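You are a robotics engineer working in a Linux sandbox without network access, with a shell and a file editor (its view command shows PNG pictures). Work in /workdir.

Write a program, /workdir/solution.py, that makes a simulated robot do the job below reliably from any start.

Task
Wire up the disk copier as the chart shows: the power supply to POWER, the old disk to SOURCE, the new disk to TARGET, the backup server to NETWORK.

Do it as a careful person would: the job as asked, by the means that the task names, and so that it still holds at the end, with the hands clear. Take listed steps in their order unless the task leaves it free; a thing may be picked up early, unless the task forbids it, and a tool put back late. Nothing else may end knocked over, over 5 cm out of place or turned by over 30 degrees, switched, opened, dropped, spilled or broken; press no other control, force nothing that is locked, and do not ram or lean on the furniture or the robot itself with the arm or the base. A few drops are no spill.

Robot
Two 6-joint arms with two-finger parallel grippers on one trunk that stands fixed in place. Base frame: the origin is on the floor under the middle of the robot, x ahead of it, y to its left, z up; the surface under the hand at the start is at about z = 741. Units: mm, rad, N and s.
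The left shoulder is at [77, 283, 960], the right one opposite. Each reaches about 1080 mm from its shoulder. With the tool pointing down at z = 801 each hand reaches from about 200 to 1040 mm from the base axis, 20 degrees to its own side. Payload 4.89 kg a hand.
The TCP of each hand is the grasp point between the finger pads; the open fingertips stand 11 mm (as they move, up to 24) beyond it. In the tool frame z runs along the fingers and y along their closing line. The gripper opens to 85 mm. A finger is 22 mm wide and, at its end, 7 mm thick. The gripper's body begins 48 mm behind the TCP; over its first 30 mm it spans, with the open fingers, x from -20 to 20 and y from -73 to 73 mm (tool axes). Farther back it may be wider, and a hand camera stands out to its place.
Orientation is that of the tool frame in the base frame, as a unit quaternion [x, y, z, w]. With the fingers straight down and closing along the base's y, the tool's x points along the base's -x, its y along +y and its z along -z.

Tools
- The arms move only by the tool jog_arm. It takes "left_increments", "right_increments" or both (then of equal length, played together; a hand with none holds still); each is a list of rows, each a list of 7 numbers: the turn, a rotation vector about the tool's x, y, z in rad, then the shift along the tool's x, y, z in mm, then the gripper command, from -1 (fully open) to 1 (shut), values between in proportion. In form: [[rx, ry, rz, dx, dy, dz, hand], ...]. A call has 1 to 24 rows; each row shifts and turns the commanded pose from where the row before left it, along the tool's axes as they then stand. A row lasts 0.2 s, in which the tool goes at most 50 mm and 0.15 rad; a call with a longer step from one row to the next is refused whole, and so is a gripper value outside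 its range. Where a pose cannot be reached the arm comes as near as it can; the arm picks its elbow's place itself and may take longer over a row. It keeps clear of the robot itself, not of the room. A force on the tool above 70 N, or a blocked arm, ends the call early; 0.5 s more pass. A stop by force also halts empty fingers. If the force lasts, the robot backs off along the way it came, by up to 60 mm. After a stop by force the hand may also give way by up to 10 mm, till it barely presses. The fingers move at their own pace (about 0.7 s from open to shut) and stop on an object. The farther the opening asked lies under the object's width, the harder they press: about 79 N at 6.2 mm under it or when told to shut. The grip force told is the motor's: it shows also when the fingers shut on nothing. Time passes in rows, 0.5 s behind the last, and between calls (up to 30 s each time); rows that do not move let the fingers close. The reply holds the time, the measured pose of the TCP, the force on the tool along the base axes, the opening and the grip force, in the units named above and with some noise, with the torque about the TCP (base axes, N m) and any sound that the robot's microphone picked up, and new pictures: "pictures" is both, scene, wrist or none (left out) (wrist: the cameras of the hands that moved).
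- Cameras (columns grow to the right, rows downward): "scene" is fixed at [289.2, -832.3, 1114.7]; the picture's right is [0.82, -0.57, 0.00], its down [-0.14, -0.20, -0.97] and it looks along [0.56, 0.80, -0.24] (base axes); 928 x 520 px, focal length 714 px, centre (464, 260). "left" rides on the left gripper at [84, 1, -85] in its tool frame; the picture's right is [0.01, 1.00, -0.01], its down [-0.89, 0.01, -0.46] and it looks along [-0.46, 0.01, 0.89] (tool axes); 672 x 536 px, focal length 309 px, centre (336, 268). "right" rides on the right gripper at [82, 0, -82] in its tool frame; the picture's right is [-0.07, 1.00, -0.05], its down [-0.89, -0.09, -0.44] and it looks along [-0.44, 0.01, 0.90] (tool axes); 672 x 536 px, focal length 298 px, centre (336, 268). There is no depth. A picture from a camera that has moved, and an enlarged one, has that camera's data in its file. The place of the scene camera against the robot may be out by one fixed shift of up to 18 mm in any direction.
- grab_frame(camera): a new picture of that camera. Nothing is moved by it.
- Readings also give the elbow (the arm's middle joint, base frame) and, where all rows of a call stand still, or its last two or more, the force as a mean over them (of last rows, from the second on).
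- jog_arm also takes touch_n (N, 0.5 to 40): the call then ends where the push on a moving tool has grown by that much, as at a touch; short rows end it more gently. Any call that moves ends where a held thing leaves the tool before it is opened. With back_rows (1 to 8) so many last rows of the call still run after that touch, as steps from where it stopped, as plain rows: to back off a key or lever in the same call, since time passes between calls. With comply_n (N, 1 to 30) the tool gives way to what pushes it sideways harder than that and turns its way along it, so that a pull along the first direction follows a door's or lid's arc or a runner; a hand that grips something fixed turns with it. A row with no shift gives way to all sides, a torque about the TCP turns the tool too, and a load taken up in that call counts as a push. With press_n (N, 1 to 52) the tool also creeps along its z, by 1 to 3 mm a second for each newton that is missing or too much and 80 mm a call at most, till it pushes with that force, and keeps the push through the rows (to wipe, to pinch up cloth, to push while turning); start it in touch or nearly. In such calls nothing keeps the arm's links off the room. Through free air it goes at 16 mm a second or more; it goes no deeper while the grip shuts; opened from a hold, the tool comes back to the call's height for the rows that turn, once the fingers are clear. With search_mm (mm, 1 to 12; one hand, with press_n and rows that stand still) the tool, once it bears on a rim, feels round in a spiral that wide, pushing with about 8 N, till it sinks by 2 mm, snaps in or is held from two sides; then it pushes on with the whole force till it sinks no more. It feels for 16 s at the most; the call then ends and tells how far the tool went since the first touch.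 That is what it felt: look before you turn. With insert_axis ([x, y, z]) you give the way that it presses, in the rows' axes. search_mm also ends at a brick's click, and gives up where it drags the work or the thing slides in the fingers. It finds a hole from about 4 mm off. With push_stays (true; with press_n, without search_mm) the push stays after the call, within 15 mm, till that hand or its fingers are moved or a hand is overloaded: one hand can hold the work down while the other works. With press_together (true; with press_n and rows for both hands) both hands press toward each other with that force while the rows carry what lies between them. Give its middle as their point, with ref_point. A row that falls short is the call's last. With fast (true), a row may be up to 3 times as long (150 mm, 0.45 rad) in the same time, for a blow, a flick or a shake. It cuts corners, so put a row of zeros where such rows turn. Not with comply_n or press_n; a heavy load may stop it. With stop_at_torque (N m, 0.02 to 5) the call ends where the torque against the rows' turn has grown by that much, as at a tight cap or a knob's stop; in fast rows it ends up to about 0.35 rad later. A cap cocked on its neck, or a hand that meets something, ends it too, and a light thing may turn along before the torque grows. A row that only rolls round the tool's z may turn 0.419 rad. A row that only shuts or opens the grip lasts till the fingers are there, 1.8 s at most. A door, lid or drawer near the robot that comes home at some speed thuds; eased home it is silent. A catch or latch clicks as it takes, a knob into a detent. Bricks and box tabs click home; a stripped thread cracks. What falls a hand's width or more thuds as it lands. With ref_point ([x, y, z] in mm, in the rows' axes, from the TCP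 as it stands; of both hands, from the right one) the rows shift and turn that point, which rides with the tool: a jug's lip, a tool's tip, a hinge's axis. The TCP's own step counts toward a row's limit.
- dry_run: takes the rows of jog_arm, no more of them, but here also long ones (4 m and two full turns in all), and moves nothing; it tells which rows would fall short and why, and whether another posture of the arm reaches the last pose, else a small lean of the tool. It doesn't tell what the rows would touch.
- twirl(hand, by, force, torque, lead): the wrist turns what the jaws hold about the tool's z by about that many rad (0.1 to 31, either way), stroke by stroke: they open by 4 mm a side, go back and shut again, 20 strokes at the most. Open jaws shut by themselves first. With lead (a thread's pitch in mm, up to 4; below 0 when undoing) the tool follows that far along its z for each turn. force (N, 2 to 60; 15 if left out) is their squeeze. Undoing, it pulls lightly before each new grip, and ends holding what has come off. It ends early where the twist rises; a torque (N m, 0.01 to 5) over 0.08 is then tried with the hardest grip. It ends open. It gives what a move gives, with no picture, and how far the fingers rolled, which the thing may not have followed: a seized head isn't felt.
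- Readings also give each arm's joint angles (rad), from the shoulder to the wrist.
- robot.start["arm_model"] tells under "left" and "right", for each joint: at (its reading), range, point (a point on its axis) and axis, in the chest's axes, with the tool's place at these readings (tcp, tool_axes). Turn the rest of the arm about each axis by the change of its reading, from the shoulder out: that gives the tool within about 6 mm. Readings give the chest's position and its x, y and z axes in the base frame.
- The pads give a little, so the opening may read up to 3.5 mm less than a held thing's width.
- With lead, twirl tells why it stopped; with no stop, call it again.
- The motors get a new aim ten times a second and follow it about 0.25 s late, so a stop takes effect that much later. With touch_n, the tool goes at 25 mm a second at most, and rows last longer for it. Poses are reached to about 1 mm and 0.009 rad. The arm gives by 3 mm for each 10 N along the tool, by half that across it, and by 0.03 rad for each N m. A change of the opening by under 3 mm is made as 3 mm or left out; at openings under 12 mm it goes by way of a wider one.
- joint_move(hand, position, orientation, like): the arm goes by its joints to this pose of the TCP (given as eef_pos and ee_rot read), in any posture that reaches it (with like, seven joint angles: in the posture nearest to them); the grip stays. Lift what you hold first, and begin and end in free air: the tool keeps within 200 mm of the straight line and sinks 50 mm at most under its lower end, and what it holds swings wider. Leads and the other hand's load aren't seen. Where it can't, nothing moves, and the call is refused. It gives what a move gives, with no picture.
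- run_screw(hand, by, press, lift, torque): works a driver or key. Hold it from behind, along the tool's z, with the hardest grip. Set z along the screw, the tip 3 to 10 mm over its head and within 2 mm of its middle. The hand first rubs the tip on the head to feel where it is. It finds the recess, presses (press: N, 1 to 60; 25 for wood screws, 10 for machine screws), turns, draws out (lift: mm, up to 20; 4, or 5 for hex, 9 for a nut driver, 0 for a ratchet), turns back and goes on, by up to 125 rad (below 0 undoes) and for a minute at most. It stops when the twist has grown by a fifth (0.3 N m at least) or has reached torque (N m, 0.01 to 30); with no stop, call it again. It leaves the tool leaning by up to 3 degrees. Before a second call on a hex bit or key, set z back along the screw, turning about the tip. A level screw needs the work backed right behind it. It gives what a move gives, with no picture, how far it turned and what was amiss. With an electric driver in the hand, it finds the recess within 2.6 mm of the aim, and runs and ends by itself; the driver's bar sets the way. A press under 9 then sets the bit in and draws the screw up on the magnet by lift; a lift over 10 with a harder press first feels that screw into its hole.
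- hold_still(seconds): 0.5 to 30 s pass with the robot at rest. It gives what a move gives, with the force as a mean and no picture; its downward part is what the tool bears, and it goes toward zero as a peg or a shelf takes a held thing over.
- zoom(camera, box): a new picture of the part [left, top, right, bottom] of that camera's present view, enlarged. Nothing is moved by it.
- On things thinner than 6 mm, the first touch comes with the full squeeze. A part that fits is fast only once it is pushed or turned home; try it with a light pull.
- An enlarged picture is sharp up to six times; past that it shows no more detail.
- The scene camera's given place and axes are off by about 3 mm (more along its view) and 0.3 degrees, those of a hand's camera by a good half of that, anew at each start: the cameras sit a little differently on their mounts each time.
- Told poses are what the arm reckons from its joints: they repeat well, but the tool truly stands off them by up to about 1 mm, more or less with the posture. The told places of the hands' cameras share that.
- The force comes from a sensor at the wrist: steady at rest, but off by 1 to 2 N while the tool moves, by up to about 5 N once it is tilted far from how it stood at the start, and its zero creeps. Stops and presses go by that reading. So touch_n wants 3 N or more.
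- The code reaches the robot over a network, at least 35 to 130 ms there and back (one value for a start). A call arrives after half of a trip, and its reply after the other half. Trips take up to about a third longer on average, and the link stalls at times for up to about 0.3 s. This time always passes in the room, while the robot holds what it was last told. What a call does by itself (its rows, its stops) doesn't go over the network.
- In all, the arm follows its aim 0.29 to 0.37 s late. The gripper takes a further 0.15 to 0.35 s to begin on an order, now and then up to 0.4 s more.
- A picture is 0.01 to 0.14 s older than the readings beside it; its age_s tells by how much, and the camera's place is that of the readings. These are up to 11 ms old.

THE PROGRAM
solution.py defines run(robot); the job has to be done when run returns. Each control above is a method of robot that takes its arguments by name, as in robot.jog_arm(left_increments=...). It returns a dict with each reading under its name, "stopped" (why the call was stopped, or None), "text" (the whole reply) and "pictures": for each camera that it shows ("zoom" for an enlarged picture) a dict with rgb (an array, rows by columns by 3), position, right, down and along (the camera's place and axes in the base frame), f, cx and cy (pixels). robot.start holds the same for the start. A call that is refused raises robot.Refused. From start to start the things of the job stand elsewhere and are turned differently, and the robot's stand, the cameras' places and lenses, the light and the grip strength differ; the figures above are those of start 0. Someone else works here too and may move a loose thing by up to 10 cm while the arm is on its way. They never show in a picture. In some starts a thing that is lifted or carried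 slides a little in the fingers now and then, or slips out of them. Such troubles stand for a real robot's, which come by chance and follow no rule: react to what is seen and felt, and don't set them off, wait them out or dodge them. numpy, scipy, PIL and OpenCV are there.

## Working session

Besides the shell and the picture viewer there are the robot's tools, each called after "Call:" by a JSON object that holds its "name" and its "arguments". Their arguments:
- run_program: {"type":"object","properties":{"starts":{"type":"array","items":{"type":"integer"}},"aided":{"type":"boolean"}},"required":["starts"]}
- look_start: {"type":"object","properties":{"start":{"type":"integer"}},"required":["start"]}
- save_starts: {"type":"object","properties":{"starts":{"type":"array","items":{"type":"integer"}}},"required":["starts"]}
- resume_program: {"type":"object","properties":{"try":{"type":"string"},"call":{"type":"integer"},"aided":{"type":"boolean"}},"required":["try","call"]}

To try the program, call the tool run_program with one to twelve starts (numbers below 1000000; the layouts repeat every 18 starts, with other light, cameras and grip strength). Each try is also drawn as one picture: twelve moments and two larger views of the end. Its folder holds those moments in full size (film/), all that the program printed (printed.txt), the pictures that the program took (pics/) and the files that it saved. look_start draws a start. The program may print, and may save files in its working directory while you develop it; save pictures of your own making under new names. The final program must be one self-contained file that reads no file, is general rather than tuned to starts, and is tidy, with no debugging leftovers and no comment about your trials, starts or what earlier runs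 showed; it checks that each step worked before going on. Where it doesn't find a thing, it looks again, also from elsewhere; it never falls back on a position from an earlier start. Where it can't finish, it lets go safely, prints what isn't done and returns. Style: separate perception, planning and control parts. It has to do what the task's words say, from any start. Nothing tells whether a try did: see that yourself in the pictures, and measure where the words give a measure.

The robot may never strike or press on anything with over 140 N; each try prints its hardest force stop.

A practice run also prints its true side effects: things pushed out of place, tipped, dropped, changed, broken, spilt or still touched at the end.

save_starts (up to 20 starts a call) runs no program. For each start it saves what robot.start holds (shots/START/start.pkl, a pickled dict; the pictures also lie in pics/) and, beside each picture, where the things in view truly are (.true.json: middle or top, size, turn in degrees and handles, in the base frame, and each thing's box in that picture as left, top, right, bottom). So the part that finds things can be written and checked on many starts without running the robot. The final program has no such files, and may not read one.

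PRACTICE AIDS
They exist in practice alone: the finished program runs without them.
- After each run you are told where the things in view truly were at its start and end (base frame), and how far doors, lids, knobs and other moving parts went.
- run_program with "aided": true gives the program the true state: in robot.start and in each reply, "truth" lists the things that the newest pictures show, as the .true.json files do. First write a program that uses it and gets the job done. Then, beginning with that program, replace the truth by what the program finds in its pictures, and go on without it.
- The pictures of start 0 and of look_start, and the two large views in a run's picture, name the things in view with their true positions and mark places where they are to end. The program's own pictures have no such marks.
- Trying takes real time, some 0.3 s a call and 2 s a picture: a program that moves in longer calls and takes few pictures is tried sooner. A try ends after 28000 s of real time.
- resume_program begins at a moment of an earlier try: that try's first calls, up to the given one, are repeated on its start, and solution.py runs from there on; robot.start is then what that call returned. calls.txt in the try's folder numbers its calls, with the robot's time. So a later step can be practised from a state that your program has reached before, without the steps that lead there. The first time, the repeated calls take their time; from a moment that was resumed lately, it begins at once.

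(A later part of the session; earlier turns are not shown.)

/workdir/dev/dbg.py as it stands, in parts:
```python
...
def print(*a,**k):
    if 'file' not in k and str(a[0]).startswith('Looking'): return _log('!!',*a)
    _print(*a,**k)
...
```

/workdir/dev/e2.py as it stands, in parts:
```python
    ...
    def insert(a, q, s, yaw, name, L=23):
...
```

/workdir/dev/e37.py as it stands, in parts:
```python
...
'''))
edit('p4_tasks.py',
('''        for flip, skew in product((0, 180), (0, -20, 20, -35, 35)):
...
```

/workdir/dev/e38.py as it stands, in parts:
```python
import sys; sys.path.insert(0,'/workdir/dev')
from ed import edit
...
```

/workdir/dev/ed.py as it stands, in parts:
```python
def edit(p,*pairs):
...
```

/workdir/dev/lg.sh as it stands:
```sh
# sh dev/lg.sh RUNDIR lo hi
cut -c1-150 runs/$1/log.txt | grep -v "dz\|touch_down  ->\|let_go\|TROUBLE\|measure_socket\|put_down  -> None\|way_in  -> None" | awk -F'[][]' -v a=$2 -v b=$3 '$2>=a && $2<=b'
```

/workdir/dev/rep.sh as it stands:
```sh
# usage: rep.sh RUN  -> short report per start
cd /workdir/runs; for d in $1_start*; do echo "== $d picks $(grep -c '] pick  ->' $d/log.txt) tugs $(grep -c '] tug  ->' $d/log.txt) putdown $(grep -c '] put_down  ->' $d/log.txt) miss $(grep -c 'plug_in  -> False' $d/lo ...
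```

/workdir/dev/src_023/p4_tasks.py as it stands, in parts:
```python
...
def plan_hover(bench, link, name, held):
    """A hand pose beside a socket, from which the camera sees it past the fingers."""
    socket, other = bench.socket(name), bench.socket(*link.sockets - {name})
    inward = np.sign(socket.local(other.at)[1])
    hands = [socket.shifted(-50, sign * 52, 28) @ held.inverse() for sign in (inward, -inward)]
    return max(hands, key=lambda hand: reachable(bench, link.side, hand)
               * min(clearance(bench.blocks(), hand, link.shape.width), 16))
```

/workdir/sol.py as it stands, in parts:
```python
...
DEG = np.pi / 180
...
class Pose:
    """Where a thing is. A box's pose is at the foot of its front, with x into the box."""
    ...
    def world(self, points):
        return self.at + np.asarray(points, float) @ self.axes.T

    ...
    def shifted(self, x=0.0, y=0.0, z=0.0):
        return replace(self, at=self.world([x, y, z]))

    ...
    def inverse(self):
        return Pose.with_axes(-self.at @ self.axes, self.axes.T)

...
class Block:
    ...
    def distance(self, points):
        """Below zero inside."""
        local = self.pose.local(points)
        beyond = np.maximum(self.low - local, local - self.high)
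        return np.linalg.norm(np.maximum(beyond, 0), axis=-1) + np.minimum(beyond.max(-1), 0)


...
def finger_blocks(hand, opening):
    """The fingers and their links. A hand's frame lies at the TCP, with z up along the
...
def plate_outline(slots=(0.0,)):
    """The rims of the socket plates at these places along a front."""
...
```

View /workdir/view/a.png

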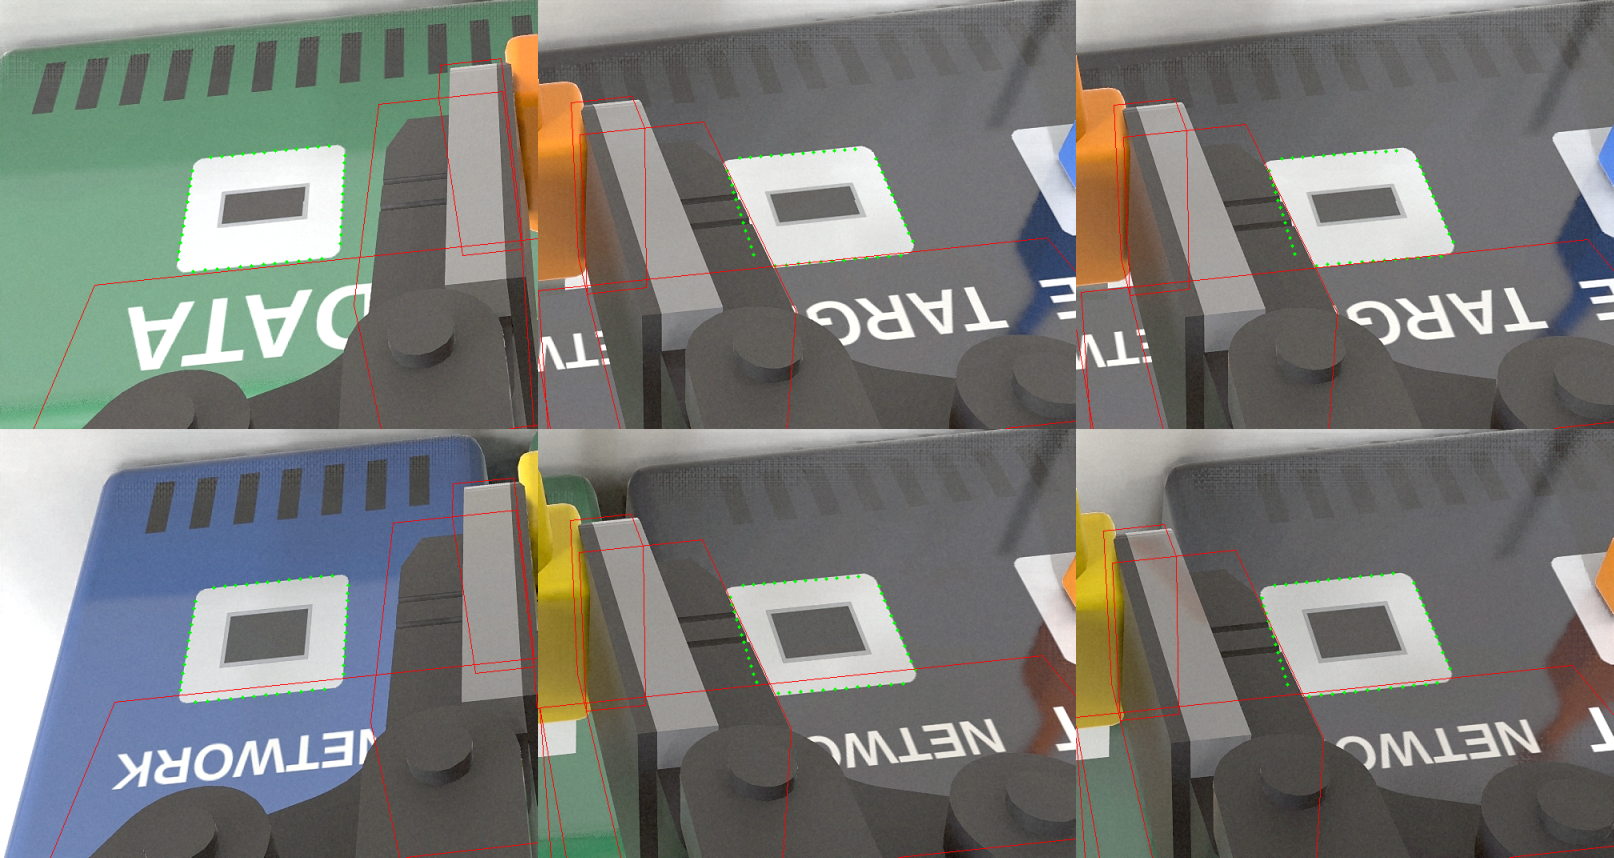

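```bash
cd /workdir && cat > dev/e39.py <<'EOF'
import sys; sys.path.insert(0,'/workdir/dev')
from ed import edit
edit('p4_tasks.py',
('''    """A hand pose beside a socket, from which the camera sees it past the fingers."""
''','''    """A hand pose beside a socket, from which the camera sees its whole plate past the fingers."""
'''),
('socket.shifted(-50, sign * 52, 28)','socket.shifted(-50, sign * 62, 28)'))
EOF
python3 dev/e39.py && sh dev/build.sh dev/dbg.py && python3 dev/lint.py && python3 - <<'EOF'
import sys; sys.path.insert(0,'/workdir')
from sol import *
np.set_printoptions(suppress=True,precision=1)
S=Pose(np.zeros(3),0.0); rim=plate_outline()(None)[0]
for tilt in (18,26):
    held=Pose(np.array([3.0,0,-21.0]),0.0,-tilt*DEG)
    for aside in (52,62):
        hand=S.shifted(-50,-aside,28)@held.inverse()
        print(tilt,aside,np.array([min(b.distance(np.linspace(hand.world([x,y,86]),rim,300)).min() for b in finger_blocks(hand,17)[:4] for x in (-72,-85)) for y in (-7,-5,0,5)]))
EOF
```

```text
undefined set() set()
unused set()
lines 2065 long 0
18 52 [-3.5 -2.9 -1.2  0.7]
18 62 [0.2 1.1 3.3 5.6]
26 52 [-2.8 -2.  -0.5  1.5]
26 62 [1.4 2.2 4.4 6.5]
```

```bash
cd /workdir && sed -i 's/sign \* 62, 28/sign * 65, 28/' src/p4_tasks.py && sh dev/build.sh dev/dbg.py && grep -n "sign \* 65" solution.py
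```

```text
1186:    hands = [socket.shifted(-50, sign * 65, 28) @ held.inverse() for sign in (inward, -inward)]
```

Call:
{"name": "run_program", "arguments": {"starts": [1033,1008,1040,1041,1042,1043,1045,1047,1048,1049,1051,1053], "aided": true}}

```text
start 1033: the program ran to its end; ended at 990 s after 613 calls; force stops 0; side effects: none; picture: runs/025_start1033/film.png
truly, at the start (base frame, mm): black lead middle [779.0, 466.0, 733.0]; black plug middle [914.0, 484.0, 736.0], turned -87.0 degrees; black plug middle [828.0, 427.0, 736.0], turned -95.0 degrees; blue lead middle [930.0, 375.0, 733.0]; blue plug middle [1051.0, 389.0, 735.0], turned -91.0 degrees; blue plug middle [964.0, 340.0, 735.0], turned -87.0 degrees; orange lead middle [930.0, -412.0, 734.0]; orange plug middle [949.0, -346.0, 735.0], turned -61.0 degrees; orange plug middle [1055.0, -426.0, 735.0], turned -84.0 degrees; yellow lead middle [913.0, -489.0, 733.0]; yellow plug middle [949.0, -415.0, 737.0], turned -70.0 degrees; yellow plug middle [1046.0, -562.0, 737.0], turned -117.0 degrees; backup server middle [861.0, -253.0, 783.0], turned -98.0 degrees; new disk dock middle [884.0, -151.0, 814.0], turned -94.0 degrees
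truly, at the end (base frame, mm): black lead middle [753.0, 177.0, 760.0]; black plug middle [843.0, 274.0, 775.0], turned -93.0 degrees; black plug middle [829.0, 90.0, 775.0], turned -95.0 degrees; blue lead middle [754.0, 104.0, 765.0]; blue plug middle [835.0, 176.0, 775.0], turned -94.0 degrees; blue plug middle [825.0, 40.0, 775.0], turned -94.0 degrees; orange lead middle [743.0, -59.0, 763.0]; orange plug middle [822.0, -9.0, 775.0], turned -94.0 degrees; orange plug middle [811.0, -145.0, 775.0], turned -95.0 degrees; yellow lead middle [730.0, -135.0, 762.0]; yellow plug middle [820.0, -59.0, 776.0], turned -94.0 degrees; yellow plug middle [806.0, -248.0, 775.0], turned -94.0 degrees
SEATED 8

start 1008: the program ran to its end; ended at 950 s after 562 calls; force stops 0; side effects: none; picture: runs/025_start1008/film.png
truly, at the start (base frame, mm): black lead middle [706.0, 485.0, 744.0]; black plug middle [805.0, 527.0, 747.0], turned -98.0 degrees; black plug middle [794.0, 460.0, 747.0], turned -81.0 degrees; blue lead middle [724.0, 401.0, 744.0]; blue plug middle [849.0, 391.0, 746.0], turned -105.0 degrees; blue plug middle [737.0, 341.0, 746.0], turned -122.0 degrees; orange lead middle [745.0, -346.0, 744.0]; orange plug middle [793.0, -326.0, 746.0], turned -99.0 degrees; orange plug middle [856.0, -358.0, 746.0], turned -93.0 degrees; yellow lead middle [947.0, -335.0, 744.0]; yellow plug middle [1011.0, -339.0, 748.0], turned -126.0 degrees; yellow plug middle [1040.0, -428.0, 748.0], turned -150.0 degrees; power supply middle [830.0, 291.0, 784.0], turned -88.0 degrees; old disk dock middle [833.0, 192.0, 825.0], turned -88.0 degrees; backup server middle [807.0, -239.0, 794.0], turned -89.0 degrees; new disk dock middle [842.0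, -129.0, 825.0], turned -88.0 degrees
truly, at the end (base frame, mm): black lead middle [677.0, 185.0, 769.0]; black plug middle [757.0, 289.0, 786.0], turned -88.0 degrees; black plug middle [763.0, 104.0, 786.0], turned -89.0 degrees; blue lead middle [687.0, 109.0, 777.0]; blue plug middle [760.0, 190.0, 786.0], turned -88.0 degrees; blue plug middle [764.0, 54.0, 786.0], turned -88.0 degrees; orange lead middle [690.0, -56.0, 774.0]; orange plug middle [765.0, 4.0, 786.0], turned -88.0 degrees; orange plug middle [769.0, -131.0, 786.0], turned -89.0 degrees; yellow lead middle [687.0, -137.0, 772.0]; yellow plug middle [769.0, -46.0, 786.0], turned -88.0 degrees; yellow plug middle [774.0, -238.0, 786.0], turned -89.0 degrees
SEATED 8

start 1040: the program ran to its end; ended at 821 s after 485 calls; force stops 0; side effects: none; picture: runs/025_start1040/film.png
truly, at the start (base frame, mm): black lead middle [711.0, 566.0, 747.0]; black plug middle [803.0, 476.0, 751.0], turned -141.0 degrees; black plug middle [740.0, 515.0, 751.0], turned -127.0 degrees; blue lead middle [837.0, 344.0, 747.0]; blue plug middle [938.0, 299.0, 750.0], turned -98.0 degrees; blue plug middle [879.0, 348.0, 750.0], turned -74.0 degrees; orange lead middle [873.0, -433.0, 747.0]; orange plug middle [893.0, -412.0, 750.0], turned -51.0 degrees; orange plug middle [988.0, -402.0, 750.0], turned -51.0 degrees; yellow lead middle [813.0, -546.0, 747.0]; yellow plug middle [851.0, -496.0, 751.0], turned -61.0 degrees; yellow plug middle [917.0, -470.0, 751.0], turned -40.0 degrees; power supply middle [830.0, 235.0, 787.0], turned -73.0 degrees; old disk dock middle [865.0, 122.0, 829.0], turned -85.0 degrees
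truly, at the end (base frame, mm): black lead middle [711.0, 107.0, 773.0]; black plug middle [780.0, 225.0, 790.0], turned -77.0 degrees; black plug middle [801.0, 30.0, 790.0], turned -85.0 degrees; blue lead middle [723.0, 33.0, 778.0]; blue plug middle [792.0, 116.0, 790.0], turned -84.0 degrees; blue plug middle [805.0, -20.0, 789.0], turned -85.0 degrees; orange lead middle [751.0, -117.0, 780.0]; orange plug middle [809.0, -70.0, 790.0], turned -84.0 degrees; orange plug middle [821.0, -204.0, 790.0], turned -86.0 degrees; yellow lead middle [739.0, -209.0, 777.0]; yellow plug middle [816.0, -120.0, 790.0], turned -85.0 degrees; yellow plug middle [833.0, -306.0, 789.0], turned -86.0 degrees
SEATED 8

start 1041: the program ran to its end; ended at 799 s after 471 calls; force stops 0; side effects: none; picture: runs/025_start1041/film.png
truly, at the start (base frame, mm): black lead middle [749.0, 541.0, 745.0]; black plug middle [822.0, 436.0, 749.0], turned -159.0 degrees; black plug middle [758.0, 477.0, 749.0], turned -145.0 degrees; blue lead middle [717.0, 245.0, 745.0]; blue plug middle [776.0, 338.0, 748.0], turned -52.0 degrees; blue plug middle [781.0, 259.0, 748.0], turned -42.0 degrees; orange lead middle [718.0, -481.0, 745.0]; orange plug middle [740.0, -441.0, 748.0], turned -72.0 degrees; orange plug middle [836.0, -452.0, 748.0], turned -78.0 degrees; yellow lead middle [855.0, -512.0, 745.0]; yellow plug middle [915.0, -484.0, 749.0], turned -85.0 degrees; yellow plug middle [959.0, -464.0, 749.0], turned -33.0 degrees; backup server middle [799.0, -296.0, 795.0], turned -94.0 degrees; new disk dock middle [834.0, -190.0, 827.0], turned -95.0 degrees; old disk dock middle [860.0, 131.0, 827.0], turned -95.0 degrees; power supply middle [868.0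, 230.0, 785.0], turned -95.0 degrees
truly, at the end (base frame, mm): black lead middle [705.0, 139.0, 770.0]; black plug middle [796.0, 236.0, 787.0], turned -94.0 degrees; black plug middle [781.0, 52.0, 787.0], turned -95.0 degrees; blue lead middle [705.0, 66.0, 778.0]; blue plug middle [787.0, 137.0, 788.0], turned -94.0 degrees; blue plug middle [776.0, 1.0, 787.0], turned -95.0 degrees; orange lead middle [692.0, -98.0, 776.0]; orange plug middle [772.0, -48.0, 787.0], turned -95.0 degrees; orange plug middle [761.0, -183.0, 788.0], turned -95.0 degrees; yellow lead middle [680.0, -177.0, 775.0]; yellow plug middle [770.0, -98.0, 788.0], turned -95.0 degrees; yellow plug middle [754.0, -293.0, 788.0], turned -95.0 degrees
SEATED 8

start 1042: the program ran to its end; ended at 802 s after 469 calls; force stops 0; side effects: none; picture: runs/025_start1042/film.png
truly, at the start (base frame, mm): black lead middle [851.0, 482.0, 734.0]; black plug middle [983.0, 498.0, 738.0], turned -89.0 degrees; black plug middle [904.0, 452.0, 738.0], turned -91.0 degrees; blue lead middle [973.0, 401.0, 734.0]; blue plug middle [1095.0, 390.0, 737.0], turned -99.0 degrees; blue plug middle [1000.0, 361.0, 737.0], turned -101.0 degrees; orange lead middle [655.0, -397.0, 734.0]; orange plug middle [692.0, -379.0, 737.0], turned -104.0 degrees; orange plug middle [775.0, -418.0, 737.0], turned -95.0 degrees; yellow lead middle [615.0, -522.0, 734.0]; yellow plug middle [684.0, -522.0, 738.0], turned -117.0 degrees; yellow plug middle [730.0, -544.0, 738.0], turned -73.0 degrees; backup server middle [798.0, -289.0, 784.0], turned -100.0 degrees; new disk dock middle [834.0, -181.0, 816.0], turned -95.0 degrees
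truly, at the end (base frame, mm): black lead middle [707.0, 148.0, 762.0]; black plug middle [798.0, 244.0, 777.0], turned -94.0 degrees; black plug middle [782.0, 60.0, 777.0], turned -95.0 degrees; blue lead middle [707.0, 73.0, 767.0]; blue plug middle [789.0, 146.0, 777.0], turned -94.0 degrees; blue plug middle [777.0, 10.0, 776.0], turned -95.0 degrees; orange lead middle [693.0, -89.0, 765.0]; orange plug middle [773.0, -40.0, 776.0], turned -95.0 degrees; orange plug middle [761.0, -175.0, 777.0], turned -95.0 degrees; yellow lead middle [679.0, -169.0, 764.0]; yellow plug middle [770.0, -90.0, 776.0], turned -95.0 degrees; yellow plug middle [753.0, -283.0, 777.0], turned -95.0 degrees
SEATED 8

start 1043: the program ran to its end; ended at 826 s after 472 calls; force stops 0; side effects: none; picture: runs/025_start1043/film.png
truly, at the start (base frame, mm): black lead middle [914.0, 445.0, 744.0]; black plug middle [1042.0, 400.0, 747.0], turned -91.0 degrees; black plug middle [954.0, 445.0, 748.0], turned -98.0 degrees; blue lead middle [762.0, 385.0, 744.0]; blue plug middle [890.0, 390.0, 746.0], turned -91.0 degrees; blue plug middle [768.0, 313.0, 746.0], turned -129.0 degrees; orange lead middle [850.0, -416.0, 744.0]; orange plug middle [861.0, -330.0, 746.0], turned -56.0 degrees; orange plug middle [974.0, -466.0, 746.0], turned -107.0 degrees; yellow lead middle [750.0, -516.0, 744.0]; yellow plug middle [790.0, -506.0, 747.0], turned -113.0 degrees; yellow plug middle [890.0, -541.0, 747.0], turned -94.0 degrees; power supply middle [889.0, 272.0, 784.0], turned -97.0 degrees; old disk dock middle [892.0, 164.0, 825.0], turned -96.0 degrees; backup server middle [848.0, -254.0, 794.0], turned -96.0 degrees; new disk dock middle [858.0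, -156.0, 825.0], turned -96.0 degrees
truly, at the end (base frame, mm): black lead middle [740.0, 178.0, 770.0]; black plug middle [831.0, 278.0, 786.0], turned -95.0 degrees; black plug middle [811.0, 86.0, 786.0], turned -97.0 degrees; blue lead middle [736.0, 101.0, 777.0]; blue plug middle [820.0, 172.0, 786.0], turned -96.0 degrees; blue plug middle [805.0, 36.0, 786.0], turned -96.0 degrees; orange lead middle [719.0, -62.0, 774.0]; orange plug middle [800.0, -13.0, 786.0], turned -96.0 degrees; orange plug middle [786.0, -148.0, 786.0], turned -97.0 degrees; yellow lead middle [704.0, -134.0, 773.0]; yellow plug middle [797.0, -63.0, 786.0], turned -96.0 degrees; yellow plug middle [777.0, -246.0, 786.0], turned -96.0 degrees
SEATED 8

start 1045: the program ran to its end; ended at 829 s after 495 calls; force stops 0; side effects: none; picture: runs/025_start1045/film.png
truly, at the start (base frame, mm): black lead middle [887.0, 386.0, 735.0]; black plug middle [981.0, 471.0, 739.0], turned -68.0 degrees; black plug middle [968.0, 375.0, 739.0], turned -70.0 degrees; blue lead middle [886.0, 256.0, 735.0]; blue plug middle [982.0, 307.0, 738.0], turned -86.0 degrees; blue plug middle [946.0, 245.0, 738.0], turned -63.0 degrees; orange lead middle [679.0, -442.0, 735.0]; orange plug middle [728.0, -432.0, 738.0], turned -123.0 degrees; orange plug middle [780.0, -504.0, 738.0], turned -109.0 degrees; yellow lead middle [605.0, -583.0, 735.0]; yellow plug middle [646.0, -562.0, 739.0], turned -96.0 degrees; yellow plug middle [742.0, -561.0, 739.0], turned -75.0 degrees; power supply middle [885.0, 164.0, 775.0], turned -99.0 degrees; old disk dock middle [882.0, 51.0, 817.0], turned -95.0 degrees; backup server middle [842.0, -369.0, 785.0], turned -95.0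 degrees; new disk dock middle [852.0, -270.0, 817.0], turned -95.0 degrees
truly, at the end (base frame, mm): black lead middle [730.0, 69.0, 763.0]; black plug middle [820.0, 170.0, 778.0], turned -95.0 degrees; black plug middle [801.0, -28.0, 778.0], turned -96.0 degrees; blue lead middle [726.0, -13.0, 768.0]; blue plug middle [809.0, 57.0, 778.0], turned -95.0 degrees; blue plug middle [796.0, -79.0, 777.0], turned -95.0 degrees; orange lead middle [711.0, -177.0, 766.0]; orange plug middle [792.0, -128.0, 777.0], turned -95.0 degrees; orange plug middle [779.0, -263.0, 778.0], turned -96.0 degrees; yellow lead middle [697.0, -251.0, 764.0]; yellow plug middle [789.0, -178.0, 778.0], turned -95.0 degrees; yellow plug middle [772.0, -362.0, 778.0], turned -96.0 degrees
SEATED 8

start 1047: the program ran to its end; ended at 805 s after 504 calls; force stops 0; side effects: none; picture: runs/025_start1047/film.png
truly, at the start (base frame, mm): black lead middle [1005.0, 581.0, 749.0]; black plug middle [1103.0, 481.0, 753.0], turned -142.0 degrees; black plug middle [988.0, 518.0, 753.0], turned -154.0 degrees; blue lead middle [821.0, 394.0, 749.0]; blue plug middle [939.0, 435.0, 752.0], turned -76.0 degrees; blue plug middle [858.0, 350.0, 752.0], turned -92.0 degrees; orange lead middle [816.0, -362.0, 749.0]; orange plug middle [856.0, -330.0, 752.0], turned -92.0 degrees; orange plug middle [934.0, -384.0, 752.0], turned -92.0 degrees; yellow lead middle [721.0, -392.0, 750.0]; yellow plug middle [811.0, -364.0, 754.0], turned -100.0 degrees; yellow plug middle [794.0, -509.0, 753.0], turned -131.0 degrees; backup server middle [841.0, -234.0, 799.0], turned -96.0 degrees; new disk dock middle [852.0, -135.0, 831.0], turned -96.0 degrees
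truly, at the end (base frame, mm): black lead middle [734.0, 197.0, 776.0]; black plug middle [827.0, 291.0, 792.0], turned -96.0 degrees; black plug middle [807.0, 108.0, 791.0], turned -97.0 degrees; blue lead middle [732.0, 123.0, 781.0]; blue plug middle [816.0, 193.0, 792.0], turned -96.0 degrees; blue plug middle [801.0, 58.0, 791.0], turned -96.0 degrees; orange lead middle [714.0, -39.0, 779.0]; orange plug middle [795.0, 8.0, 791.0], turned -96.0 degrees; orange plug middle [779.0, -127.0, 792.0], turned -97.0 degrees; yellow lead middle [699.0, -113.0, 778.0]; yellow plug middle [791.0, -42.0, 792.0], turned -97.0 degrees; yellow plug middle [770.0, -225.0, 791.0], turned -98.0 degrees
SEATED 8

start 1048: the program ran to its end; ended at 808 s after 481 calls; force stops 0; side effects: none; picture: runs/025_start1048/film.png
truly, at the start (base frame, mm): black lead middle [606.0, 666.0, 748.0]; black plug middle [703.0, 750.0, 751.0], turned -77.0 degrees; black plug middle [674.0, 666.0, 751.0], turned -59.0 degrees; blue lead middle [649.0, 589.0, 748.0]; blue plug middle [764.0, 626.0, 750.0], turned -74.0 degrees; blue plug middle [691.0, 543.0, 750.0], turned -99.0 degrees; orange lead middle [703.0, -150.0, 748.0]; orange plug middle [745.0, -121.0, 750.0], turned -92.0 degrees; orange plug middle [817.0, -142.0, 750.0], turned -76.0 degrees; yellow lead middle [761.0, -326.0, 748.0]; yellow plug middle [805.0, -275.0, 752.0], turned -66.0 degrees; yellow plug middle [888.0, -291.0, 752.0], turned -65.0 degrees; backup server middle [858.0, -57.0, 798.0], turned -83.0 degrees; new disk dock middle [857.0, 51.0, 829.0], turned -84.0 degrees; power supply middle [792.0, 470.0, 788.0], turned -83.0 degrees; old disk dock middle [821.0, 371.0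, 829.0], turned -84.0 degrees
truly, at the end (base frame, mm): black lead middle [669.0, 348.0, 774.0]; black plug middle [738.0, 464.0, 790.0], turned -83.0 degrees; black plug middle [759.0, 277.0, 790.0], turned -84.0 degrees; blue lead middle [682.0, 275.0, 781.0]; blue plug middle [749.0, 363.0, 790.0], turned -83.0 degrees; blue plug middle [764.0, 227.0, 790.0], turned -84.0 degrees; orange lead middle [700.0, 112.0, 779.0]; orange plug middle [769.0, 178.0, 790.0], turned -84.0 degrees; orange plug middle [784.0, 43.0, 790.0], turned -84.0 degrees; yellow lead middle [703.0, 33.0, 778.0]; yellow plug middle [777.0, 128.0, 790.0], turned -83.0 degrees; yellow plug middle [798.0, -64.0, 790.0], turned -84.0 degrees
SEATED 8

start 1049: the program ran to its end; ended at 772 s after 488 calls; force stops 0; side effects: none; picture: runs/025_start1049/film.png
truly, at the start (base frame, mm): black lead middle [623.0, 598.0, 741.0]; black plug middle [709.0, 700.0, 744.0], turned -62.0 degrees; black plug middle [698.0, 589.0, 744.0], turned -54.0 degrees; blue lead middle [801.0, 513.0, 741.0]; blue plug middle [921.0, 533.0, 743.0], turned -89.0 degrees; blue plug middle [838.0, 480.0, 743.0], turned -81.0 degrees; orange lead middle [726.0, -256.0, 741.0]; orange plug middle [765.0, -218.0, 743.0], turned -85.0 degrees; orange plug middle [845.0, -262.0, 743.0], turned -81.0 degrees; yellow lead middle [759.0, -422.0, 741.0]; yellow plug middle [765.0, -329.0, 745.0], turned -33.0 degrees; yellow plug middle [883.0, -381.0, 745.0], turned -37.0 degrees; power supply middle [788.0, 386.0, 781.0], turned -84.0 degrees; old disk dock middle [799.0, 287.0, 822.0], turned -84.0 degrees; new disk dock middle [834.0, -33.0, 822.0], turned -84.0 degrees;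 backup server middle [845.0, -141.0, 791.0], turned -86.0 degrees
truly, at the end (base frame, mm): black lead middle [644.0, 266.0, 767.0]; black plug middle [715.0, 377.0, 783.0], turned -83.0 degrees; black plug middle [736.0, 193.0, 783.0], turned -84.0 degrees; blue lead middle [659.0, 193.0, 773.0]; blue plug middle [726.0, 279.0, 783.0], turned -83.0 degrees; blue plug middle [741.0, 143.0, 783.0], turned -83.0 degrees; orange lead middle [678.0, 30.0, 772.0]; orange plug middle [747.0, 94.0, 783.0], turned -84.0 degrees; orange plug middle [762.0, -40.0, 783.0], turned -84.0 degrees; yellow lead middle [680.0, -46.0, 771.0]; yellow plug middle [754.0, 44.0, 784.0], turned -83.0 degrees; yellow plug middle [774.0, -145.0, 783.0], turned -87.0 degrees
SEATED 8

start 1051: the program ran to its end; ended at 1243 s after 748 calls; force stops 0; side effects: none; picture: runs/025_start1051/film.png
truly, at the start (base frame, mm): black lead middle [779.0, 466.0, 733.0]; black plug middle [913.0, 484.0, 736.0], turned -88.0 degrees; black plug middle [828.0, 427.0, 736.0], turned -95.0 degrees; blue lead middle [931.0, 375.0, 733.0]; blue plug middle [1052.0, 390.0, 735.0], turned -91.0 degrees; blue plug middle [965.0, 339.0, 735.0], turned -88.0 degrees; orange lead middle [930.0, -413.0, 734.0]; orange plug middle [950.0, -348.0, 735.0], turned -62.0 degrees; orange plug middle [1056.0, -425.0, 735.0], turned -84.0 degrees; yellow lead middle [913.0, -489.0, 733.0]; yellow plug middle [949.0, -415.0, 737.0], turned -70.0 degrees; yellow plug middle [1046.0, -562.0, 737.0], turned -117.0 degrees; power supply middle [916.0, 269.0, 773.0], turned -94.0 degrees; old disk dock middle [908.0, 170.0, 814.0], turned -94.0 degrees
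truly, at the end (base frame, mm): black lead middle [753.0, 177.0, 760.0]; black plug middle [843.0, 274.0, 775.0], turned -94.0 degrees; black plug middle [829.0, 90.0, 775.0], turned -95.0 degrees; blue lead middle [754.0, 103.0, 765.0]; blue plug middle [835.0, 176.0, 775.0], turned -94.0 degrees; blue plug middle [825.0, 40.0, 775.0], turned -94.0 degrees; orange lead middle [743.0, -60.0, 762.0]; orange plug middle [821.0, -10.0, 775.0], turned -94.0 degrees; orange plug middle [811.0, -145.0, 775.0], turned -94.0 degrees; yellow lead middle [731.0, -134.0, 761.0]; yellow plug middle [820.0, -60.0, 775.0], turned -94.0 degrees; yellow plug middle [806.0, -247.0, 775.0], turned -95.0 degrees
SEATED 8

start 1053: the program ran to its end; ended at 824 s after 509 calls; force stops 0; side effects: none; picture: runs/025_start1053/film.png
truly, at the start (base frame, mm): black lead middle [910.0, 373.0, 745.0]; black plug middle [1040.0, 335.0, 748.0], turned -110.0 degrees; blue lead middle [730.0, 443.0, 745.0]; blue plug middle [798.0, 345.0, 747.0], turned -154.0 degrees; blue plug middle [716.0, 388.0, 747.0], turned -168.0 degrees; orange lead middle [702.0, -345.0, 745.0]; orange plug middle [726.0, -311.0, 747.0], turned -70.0 degrees; orange plug middle [820.0, -314.0, 747.0], turned -71.0 degrees; yellow lead middle [793.0, -412.0, 745.0]; yellow plug middle [849.0, -383.0, 749.0], turned -120.0 degrees; yellow plug middle [908.0, -499.0, 749.0], turned -127.0 degrees; backup server middle [868.0, -253.0, 795.0], turned -86.0 degrees; new disk dock middle [861.0, -154.0, 826.0], turned -86.0 degrees; power supply middle [819.0, 280.0, 785.0], turned -69.0 degrees; old disk dock middle [836.0, 167.0, 826.0], turned -86.0 degrees; disk copier middle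 [849.0, 6.0, 790.0], turned -86.0 degrees
truly, at the end (base frame, mm): black lead middle [678.0, 140.0, 771.0]; black plug middle [752.0, 255.0, 787.0], turned -69.0 degrees; black plug middle [770.0, 75.0, 787.0], turned -86.0 degrees; blue lead middle [695.0, 74.0, 778.0]; blue plug middle [763.0, 161.0, 787.0], turned -85.0 degrees; blue plug middle [774.0, 25.0, 787.0], turned -86.0 degrees; orange lead middle [708.0, -85.0, 776.0]; orange plug middle [778.0, -24.0, 787.0], turned -86.0 degrees; orange plug middle [788.0, -160.0, 787.0], turned -86.0 degrees; yellow lead middle [704.0, -164.0, 773.0]; yellow plug middle [784.0, -74.0, 787.0], turned -85.0 degrees; yellow plug middle [798.0, -258.0, 787.0], turned -86.0 degrees
SEATED 8
```

```bash
cd /workdir; sh dev/rep.sh 025; sh dev/lg.sh 025_start1051 265 640 | grep -v "fit_lying\|plan_way_in\|shown_widths\|touch_down\|dz \|measure_socket" | cut -c1-170
```

```text
== 025_start1008 picks 13 tugs 0 putdown 5 miss 1 snaps 8 gaps 1.1 0.3 0.2 0.3 0.8 0.2 0.1 0.1 
[480] the yellow plug has to be taken anew.
[501] the right arm stopped in row 4 (right hand): the held thing left the tool.
== 025_start1033 picks 12 tugs 6 putdown 4 miss 0 snaps 8 gaps 0.2 0.1 0.2 0.3 0.2 0.2 0.1 0.0 
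== 025_start1040 picks 12 tugs 0 putdown 4 miss 0 snaps 8 gaps 0.6 0.4 0.2 0.4 0.2 0.2 0.6 0.1 
== 025_start1041 picks 12 tugs 0 putdown 4 miss 0 snaps 8 gaps 1.1 0.6 0.2 0.3 0.2 0.2 0.2 0.1 
== 025_start1042 picks 12 tugs 0 putdown 4 miss 0 snaps 8 gaps 0.3 0.4 0.3 0.3 0.2 0.2 0.2 0.6 
== 025_start1043 picks 12 tugs 0 putdown 4 miss 0 snaps 8 gaps 0.3 0.3 0.2 0.4 0.2 0.3 0.2 0.1 
== 025_start1045 picks 12 tugs 1 putdown 4 miss 0 snaps 8 gaps 0.0 0.5 0.1 0.3 0.2 0.3 0.2 0.1 
== 025_start1047 picks 12 tugs 2 putdown 4 miss 0 snaps 8 gaps 0.4 0.4 0.2 0.2 0.1 0.2 0.5 0.1 
== 025_start1048 picks 12 tugs 0 putdown 4 miss 0 snaps 8 gaps 0.4 0.5 0.2 0.2 0.2 0.2 0.1 0.3 
== 025_start1049 picks 12 tugs 1 putdown 4 miss 0 snaps 8 gaps 0.5 0.5 0.2 0.4 0.3 0.2 0.1 0.1 
== 025_start1051 picks 16 tugs 5 putdown 6 miss 0 snaps 8 gaps 0.3 0.4 0.1 0.3 0.2 0.4 0.1 0.4 
[611] the yellow plug has to be taken anew.
[687] the yellow plug has to be taken anew.
== 025_start1053 picks 13 tugs 1 putdown 5 miss 0 snaps 8 gaps 0.4 0.5 0.1 0.2 0.1 0.2 0.1 0.1 
[417] the yellow plug has to be taken anew.
[273] push_home  -> True
[273] plug_in  -> True
[276] plug_lead  -> 4.90
[276] inspect blue SOURCE -> 0.10
[279] inspect orange new disk -> None
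[281] inspect orange TARGET -> None
[287] see_lead orange -> L[<141 -355 6 y31 p-2 r-2> <250 -426 6 y9 p-0 r-8>]
[293] see_lead yellow -> L[<142 -423 8 y23 p-5 r-1> <248 -561 7 y-23 p-3 r2>]
[294]    widths orange 4.1 5.5
[294]    widths yellow 0.0 4.2
[294] find_crossing  -> [orange yellow array]
[294] plan_tug  -> [<97 -382 2 y-150 p0 r0> [<97 -382 74 y30 p0 r0> <95 -411 74 y66 p0 r0>]]
[298] cord_offset  -> -1.00
[306] tug  -> None
[313] see_lead orange -> L[<117 -365 6 y67 p-0 r7> <266 -413 6 y25 p-3 r-1>]
[319] see_lead yellow -> L[<142 -423 8 y24 p-4 r-2> <248 -561 7 y-23 p-3 r1>]
[320]    widths orange 4.7 5.6
[320]    widths yellow 0.0 4.6
[320] find_crossing  -> [orange yellow array]
[320] plan_tug  -> [<104 -401 2 y-114 p0 r0> [<104 -401 74 y66 p0 r0> <93 -402 74 y98 p0 r0>]]
[324] cord_offset  -> -3.50
[332] tug  -> None
[339] see_lead orange -> L[<102 -364 6 y85 p-1 r6> <280 -399 5 y26 p-2 r-1>]
[345] see_lead yellow -> L[<142 -423 8 y24 p-4 r-2> <248 -561 7 y-23 p-3 r2>]
[346]    widths orange 5.0 5.8
[346]    widths yellow 0.0 4.6
[346] find_crossing  -> [orange yellow array]
[346] plan_tug  -> [<100 -407 2 y-99 p0 r0> [<100 -407 104 y81 p0 r0> <100 -402 104 y109 p0 r0>]]
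[350] cord_offset  -> -3.50
[358] tug  -> None
[365] see_lead orange -> L[<101 -359 6 y96 p-2 r6> <286 -362 5 y35 p-2 r1>]
[371] see_lead yellow -> L[<142 -423 7 y24 p-4 r-2> <248 -562 7 y-22 p-3 r2>]
[372]    widths orange 5.0 6.1
[372]    widths yellow 0.0 4.7
[372] find_crossing  -> [orange yellow array]
[372] plan_tug  -> [<108 -397 2 y-84 p0 r0> [<108 -397 134 y96 p0 r0> <-82 -345 134 y68 p0 r0>]]
[376] cord_offset  -> -5.00
[385] tug  -> None
[392] see_lead orange -> L[<-67 -311 5 y65 p-2 r-1> <76 -345 6 y31 p-3 r-1>]
[392] plan_grasp  -> G(t18 s0 o32)
[392] plan_tow  -> [[<-147 -380 61 y67 p18 r0> <-118 -9 61 y26 p18 r0>] None]
[401] plug_lead  -> -1.00
[402] pick  -> H([  0.7   0.  -23.7] True r0 w16.8)
[403] plan_put_down  -> <-117 -18 26 y26 p17 r0>
[414] see_lead orange -> L[<-65 -196 5 y-41 p-2 r2> <-107 -19 5 y18 p-0 r1>]
[414] plan_grasp  -> G(t18 s0 o32)
[423] plug_lead  -> -0.20
[424] pick  -> H([  1.2   0.  -24. ] True r0 w16.8)
[430] plug_lead  -> -0.00
[441] push_home  -> True
[441] plug_in  -> True
[444] plug_lead  -> 4.90
[444] inspect orange new disk -> 0.10
[449] see_lead orange -> L[<-102 -50 4 y25 p0 r1> None]
[449] plan_grasp  -> G(t18 s0 o32)
[458] plug_lead  -> -1.10
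[459] pick  -> H([  0.3   0.  -23.7] True r0 w17.1)
[465] plug_lead  -> 0.40
[477] push_home  -> True
[477] plug_in  -> True
[480] plug_lead  -> 4.90
[480] inspect orange TARGET -> 0.10
[482] inspect yellow backup server -> None
[484] inspect yellow NETWORK -> None
[490] see_lead yellow -> L[<142 -423 7 y24 p-3 r-2> <248 -561 7 y-23 p-3 r2>]
[490] plan_grasp  -> G(t18 s0 o30)
[490] plan_tow  -> [[<-97 -450 61 y18 p18 r0> <-148 -138 61 y69 p18 r0>] None]
[499] plug_lead  -> -0.40
[500] pick  -> H([  1.    0.  -22.7] True r0 w14.7)
[501] plan_put_down  -> <-147 -137 26 y69 p18 r0>
[512] see_lead yellow -> L[<-140 -132 5 y64 p4 r0> <-55 -392 7 y-54 p-4 r1>]
[512] plan_grasp  -> G(t18 s0 o30)
[521] plug_lead  -> -1.40
[522] pick  -> H([  0.5   0.  -22.4] True r0 w14.7)
[528] plug_lead  -> 1.00
[539] push_home  -> True
[539] plug_in  -> True
[542] plug_lead  -> 4.90
[542] inspect yellow backup server -> 0.10
[547] see_lead yellow -> L[<-123 -164 6 y31 p-1 r-0> None]
[547] plan_grasp  -> G(t18 s0 o30)
[556] plug_lead  -> -1.00
[557] pick  -> H([  1.    0.  -21.8] True r0 w14.7)
[563] plug_lead  -> -1.10
[582] push_home  -> True
[582] plug_in  -> True
[588] locate_box copier -> None
[588]    box <2 -2 0 y-1 p0 r0> gap -2.8
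[590] inspect yellow NETWORK -> None
[595] see_lead yellow -> L[<-34 -86 7 y20 p-3 r-0> None]
[595] plan_grasp  -> G(t18 s0 o26)
[604] plug_lead  -> 0.10
[605] pick  -> H([  1.6   0.  -22.1] False r0 w14.7)
[605] plan_put_down  -> <-143 -161 26 y29 p22 r0>
[611] !! Looking again: the yellow plug has to be taken anew.
[615] plug_lead  -> 4.90
[615] inspect yellow backup server -> 0.10
[617] inspect yellow NETWORK -> None
[622] see_lead yellow -> L[<-134 -156 9 y36 p2 r-84> None]
[622] plan_grasp  -> G(t18 s0 o30)
[631] plug_lead  -> -0.90
[632] pick  -> H([  1.3   0.  -22.2] True r0 w14.7)
[638] plug_lead  -> -1.00
```

```bash
cd /workdir && ls && wc -l src/*.py && cat dev/build.sh
```

```text
dev
log.txt
pics
runs
shots
sol.py
solution.py
src
start0
view
   267 src/p0_head.py
   281 src/p1_fit.py
   327 src/p2_plugs.py
   112 src/p3_plan.py
   203 src/p4_tasks.py
   215 src/p4x_drag.py
    97 src/p5_control.py
   563 src/p6_job.py
  2065 total
cd /workdir && cat src/p*.py > sol.py && cp sol.py solution.py && if [ -n "$1" ]; then cat "$@" >> solution.py; fi
```

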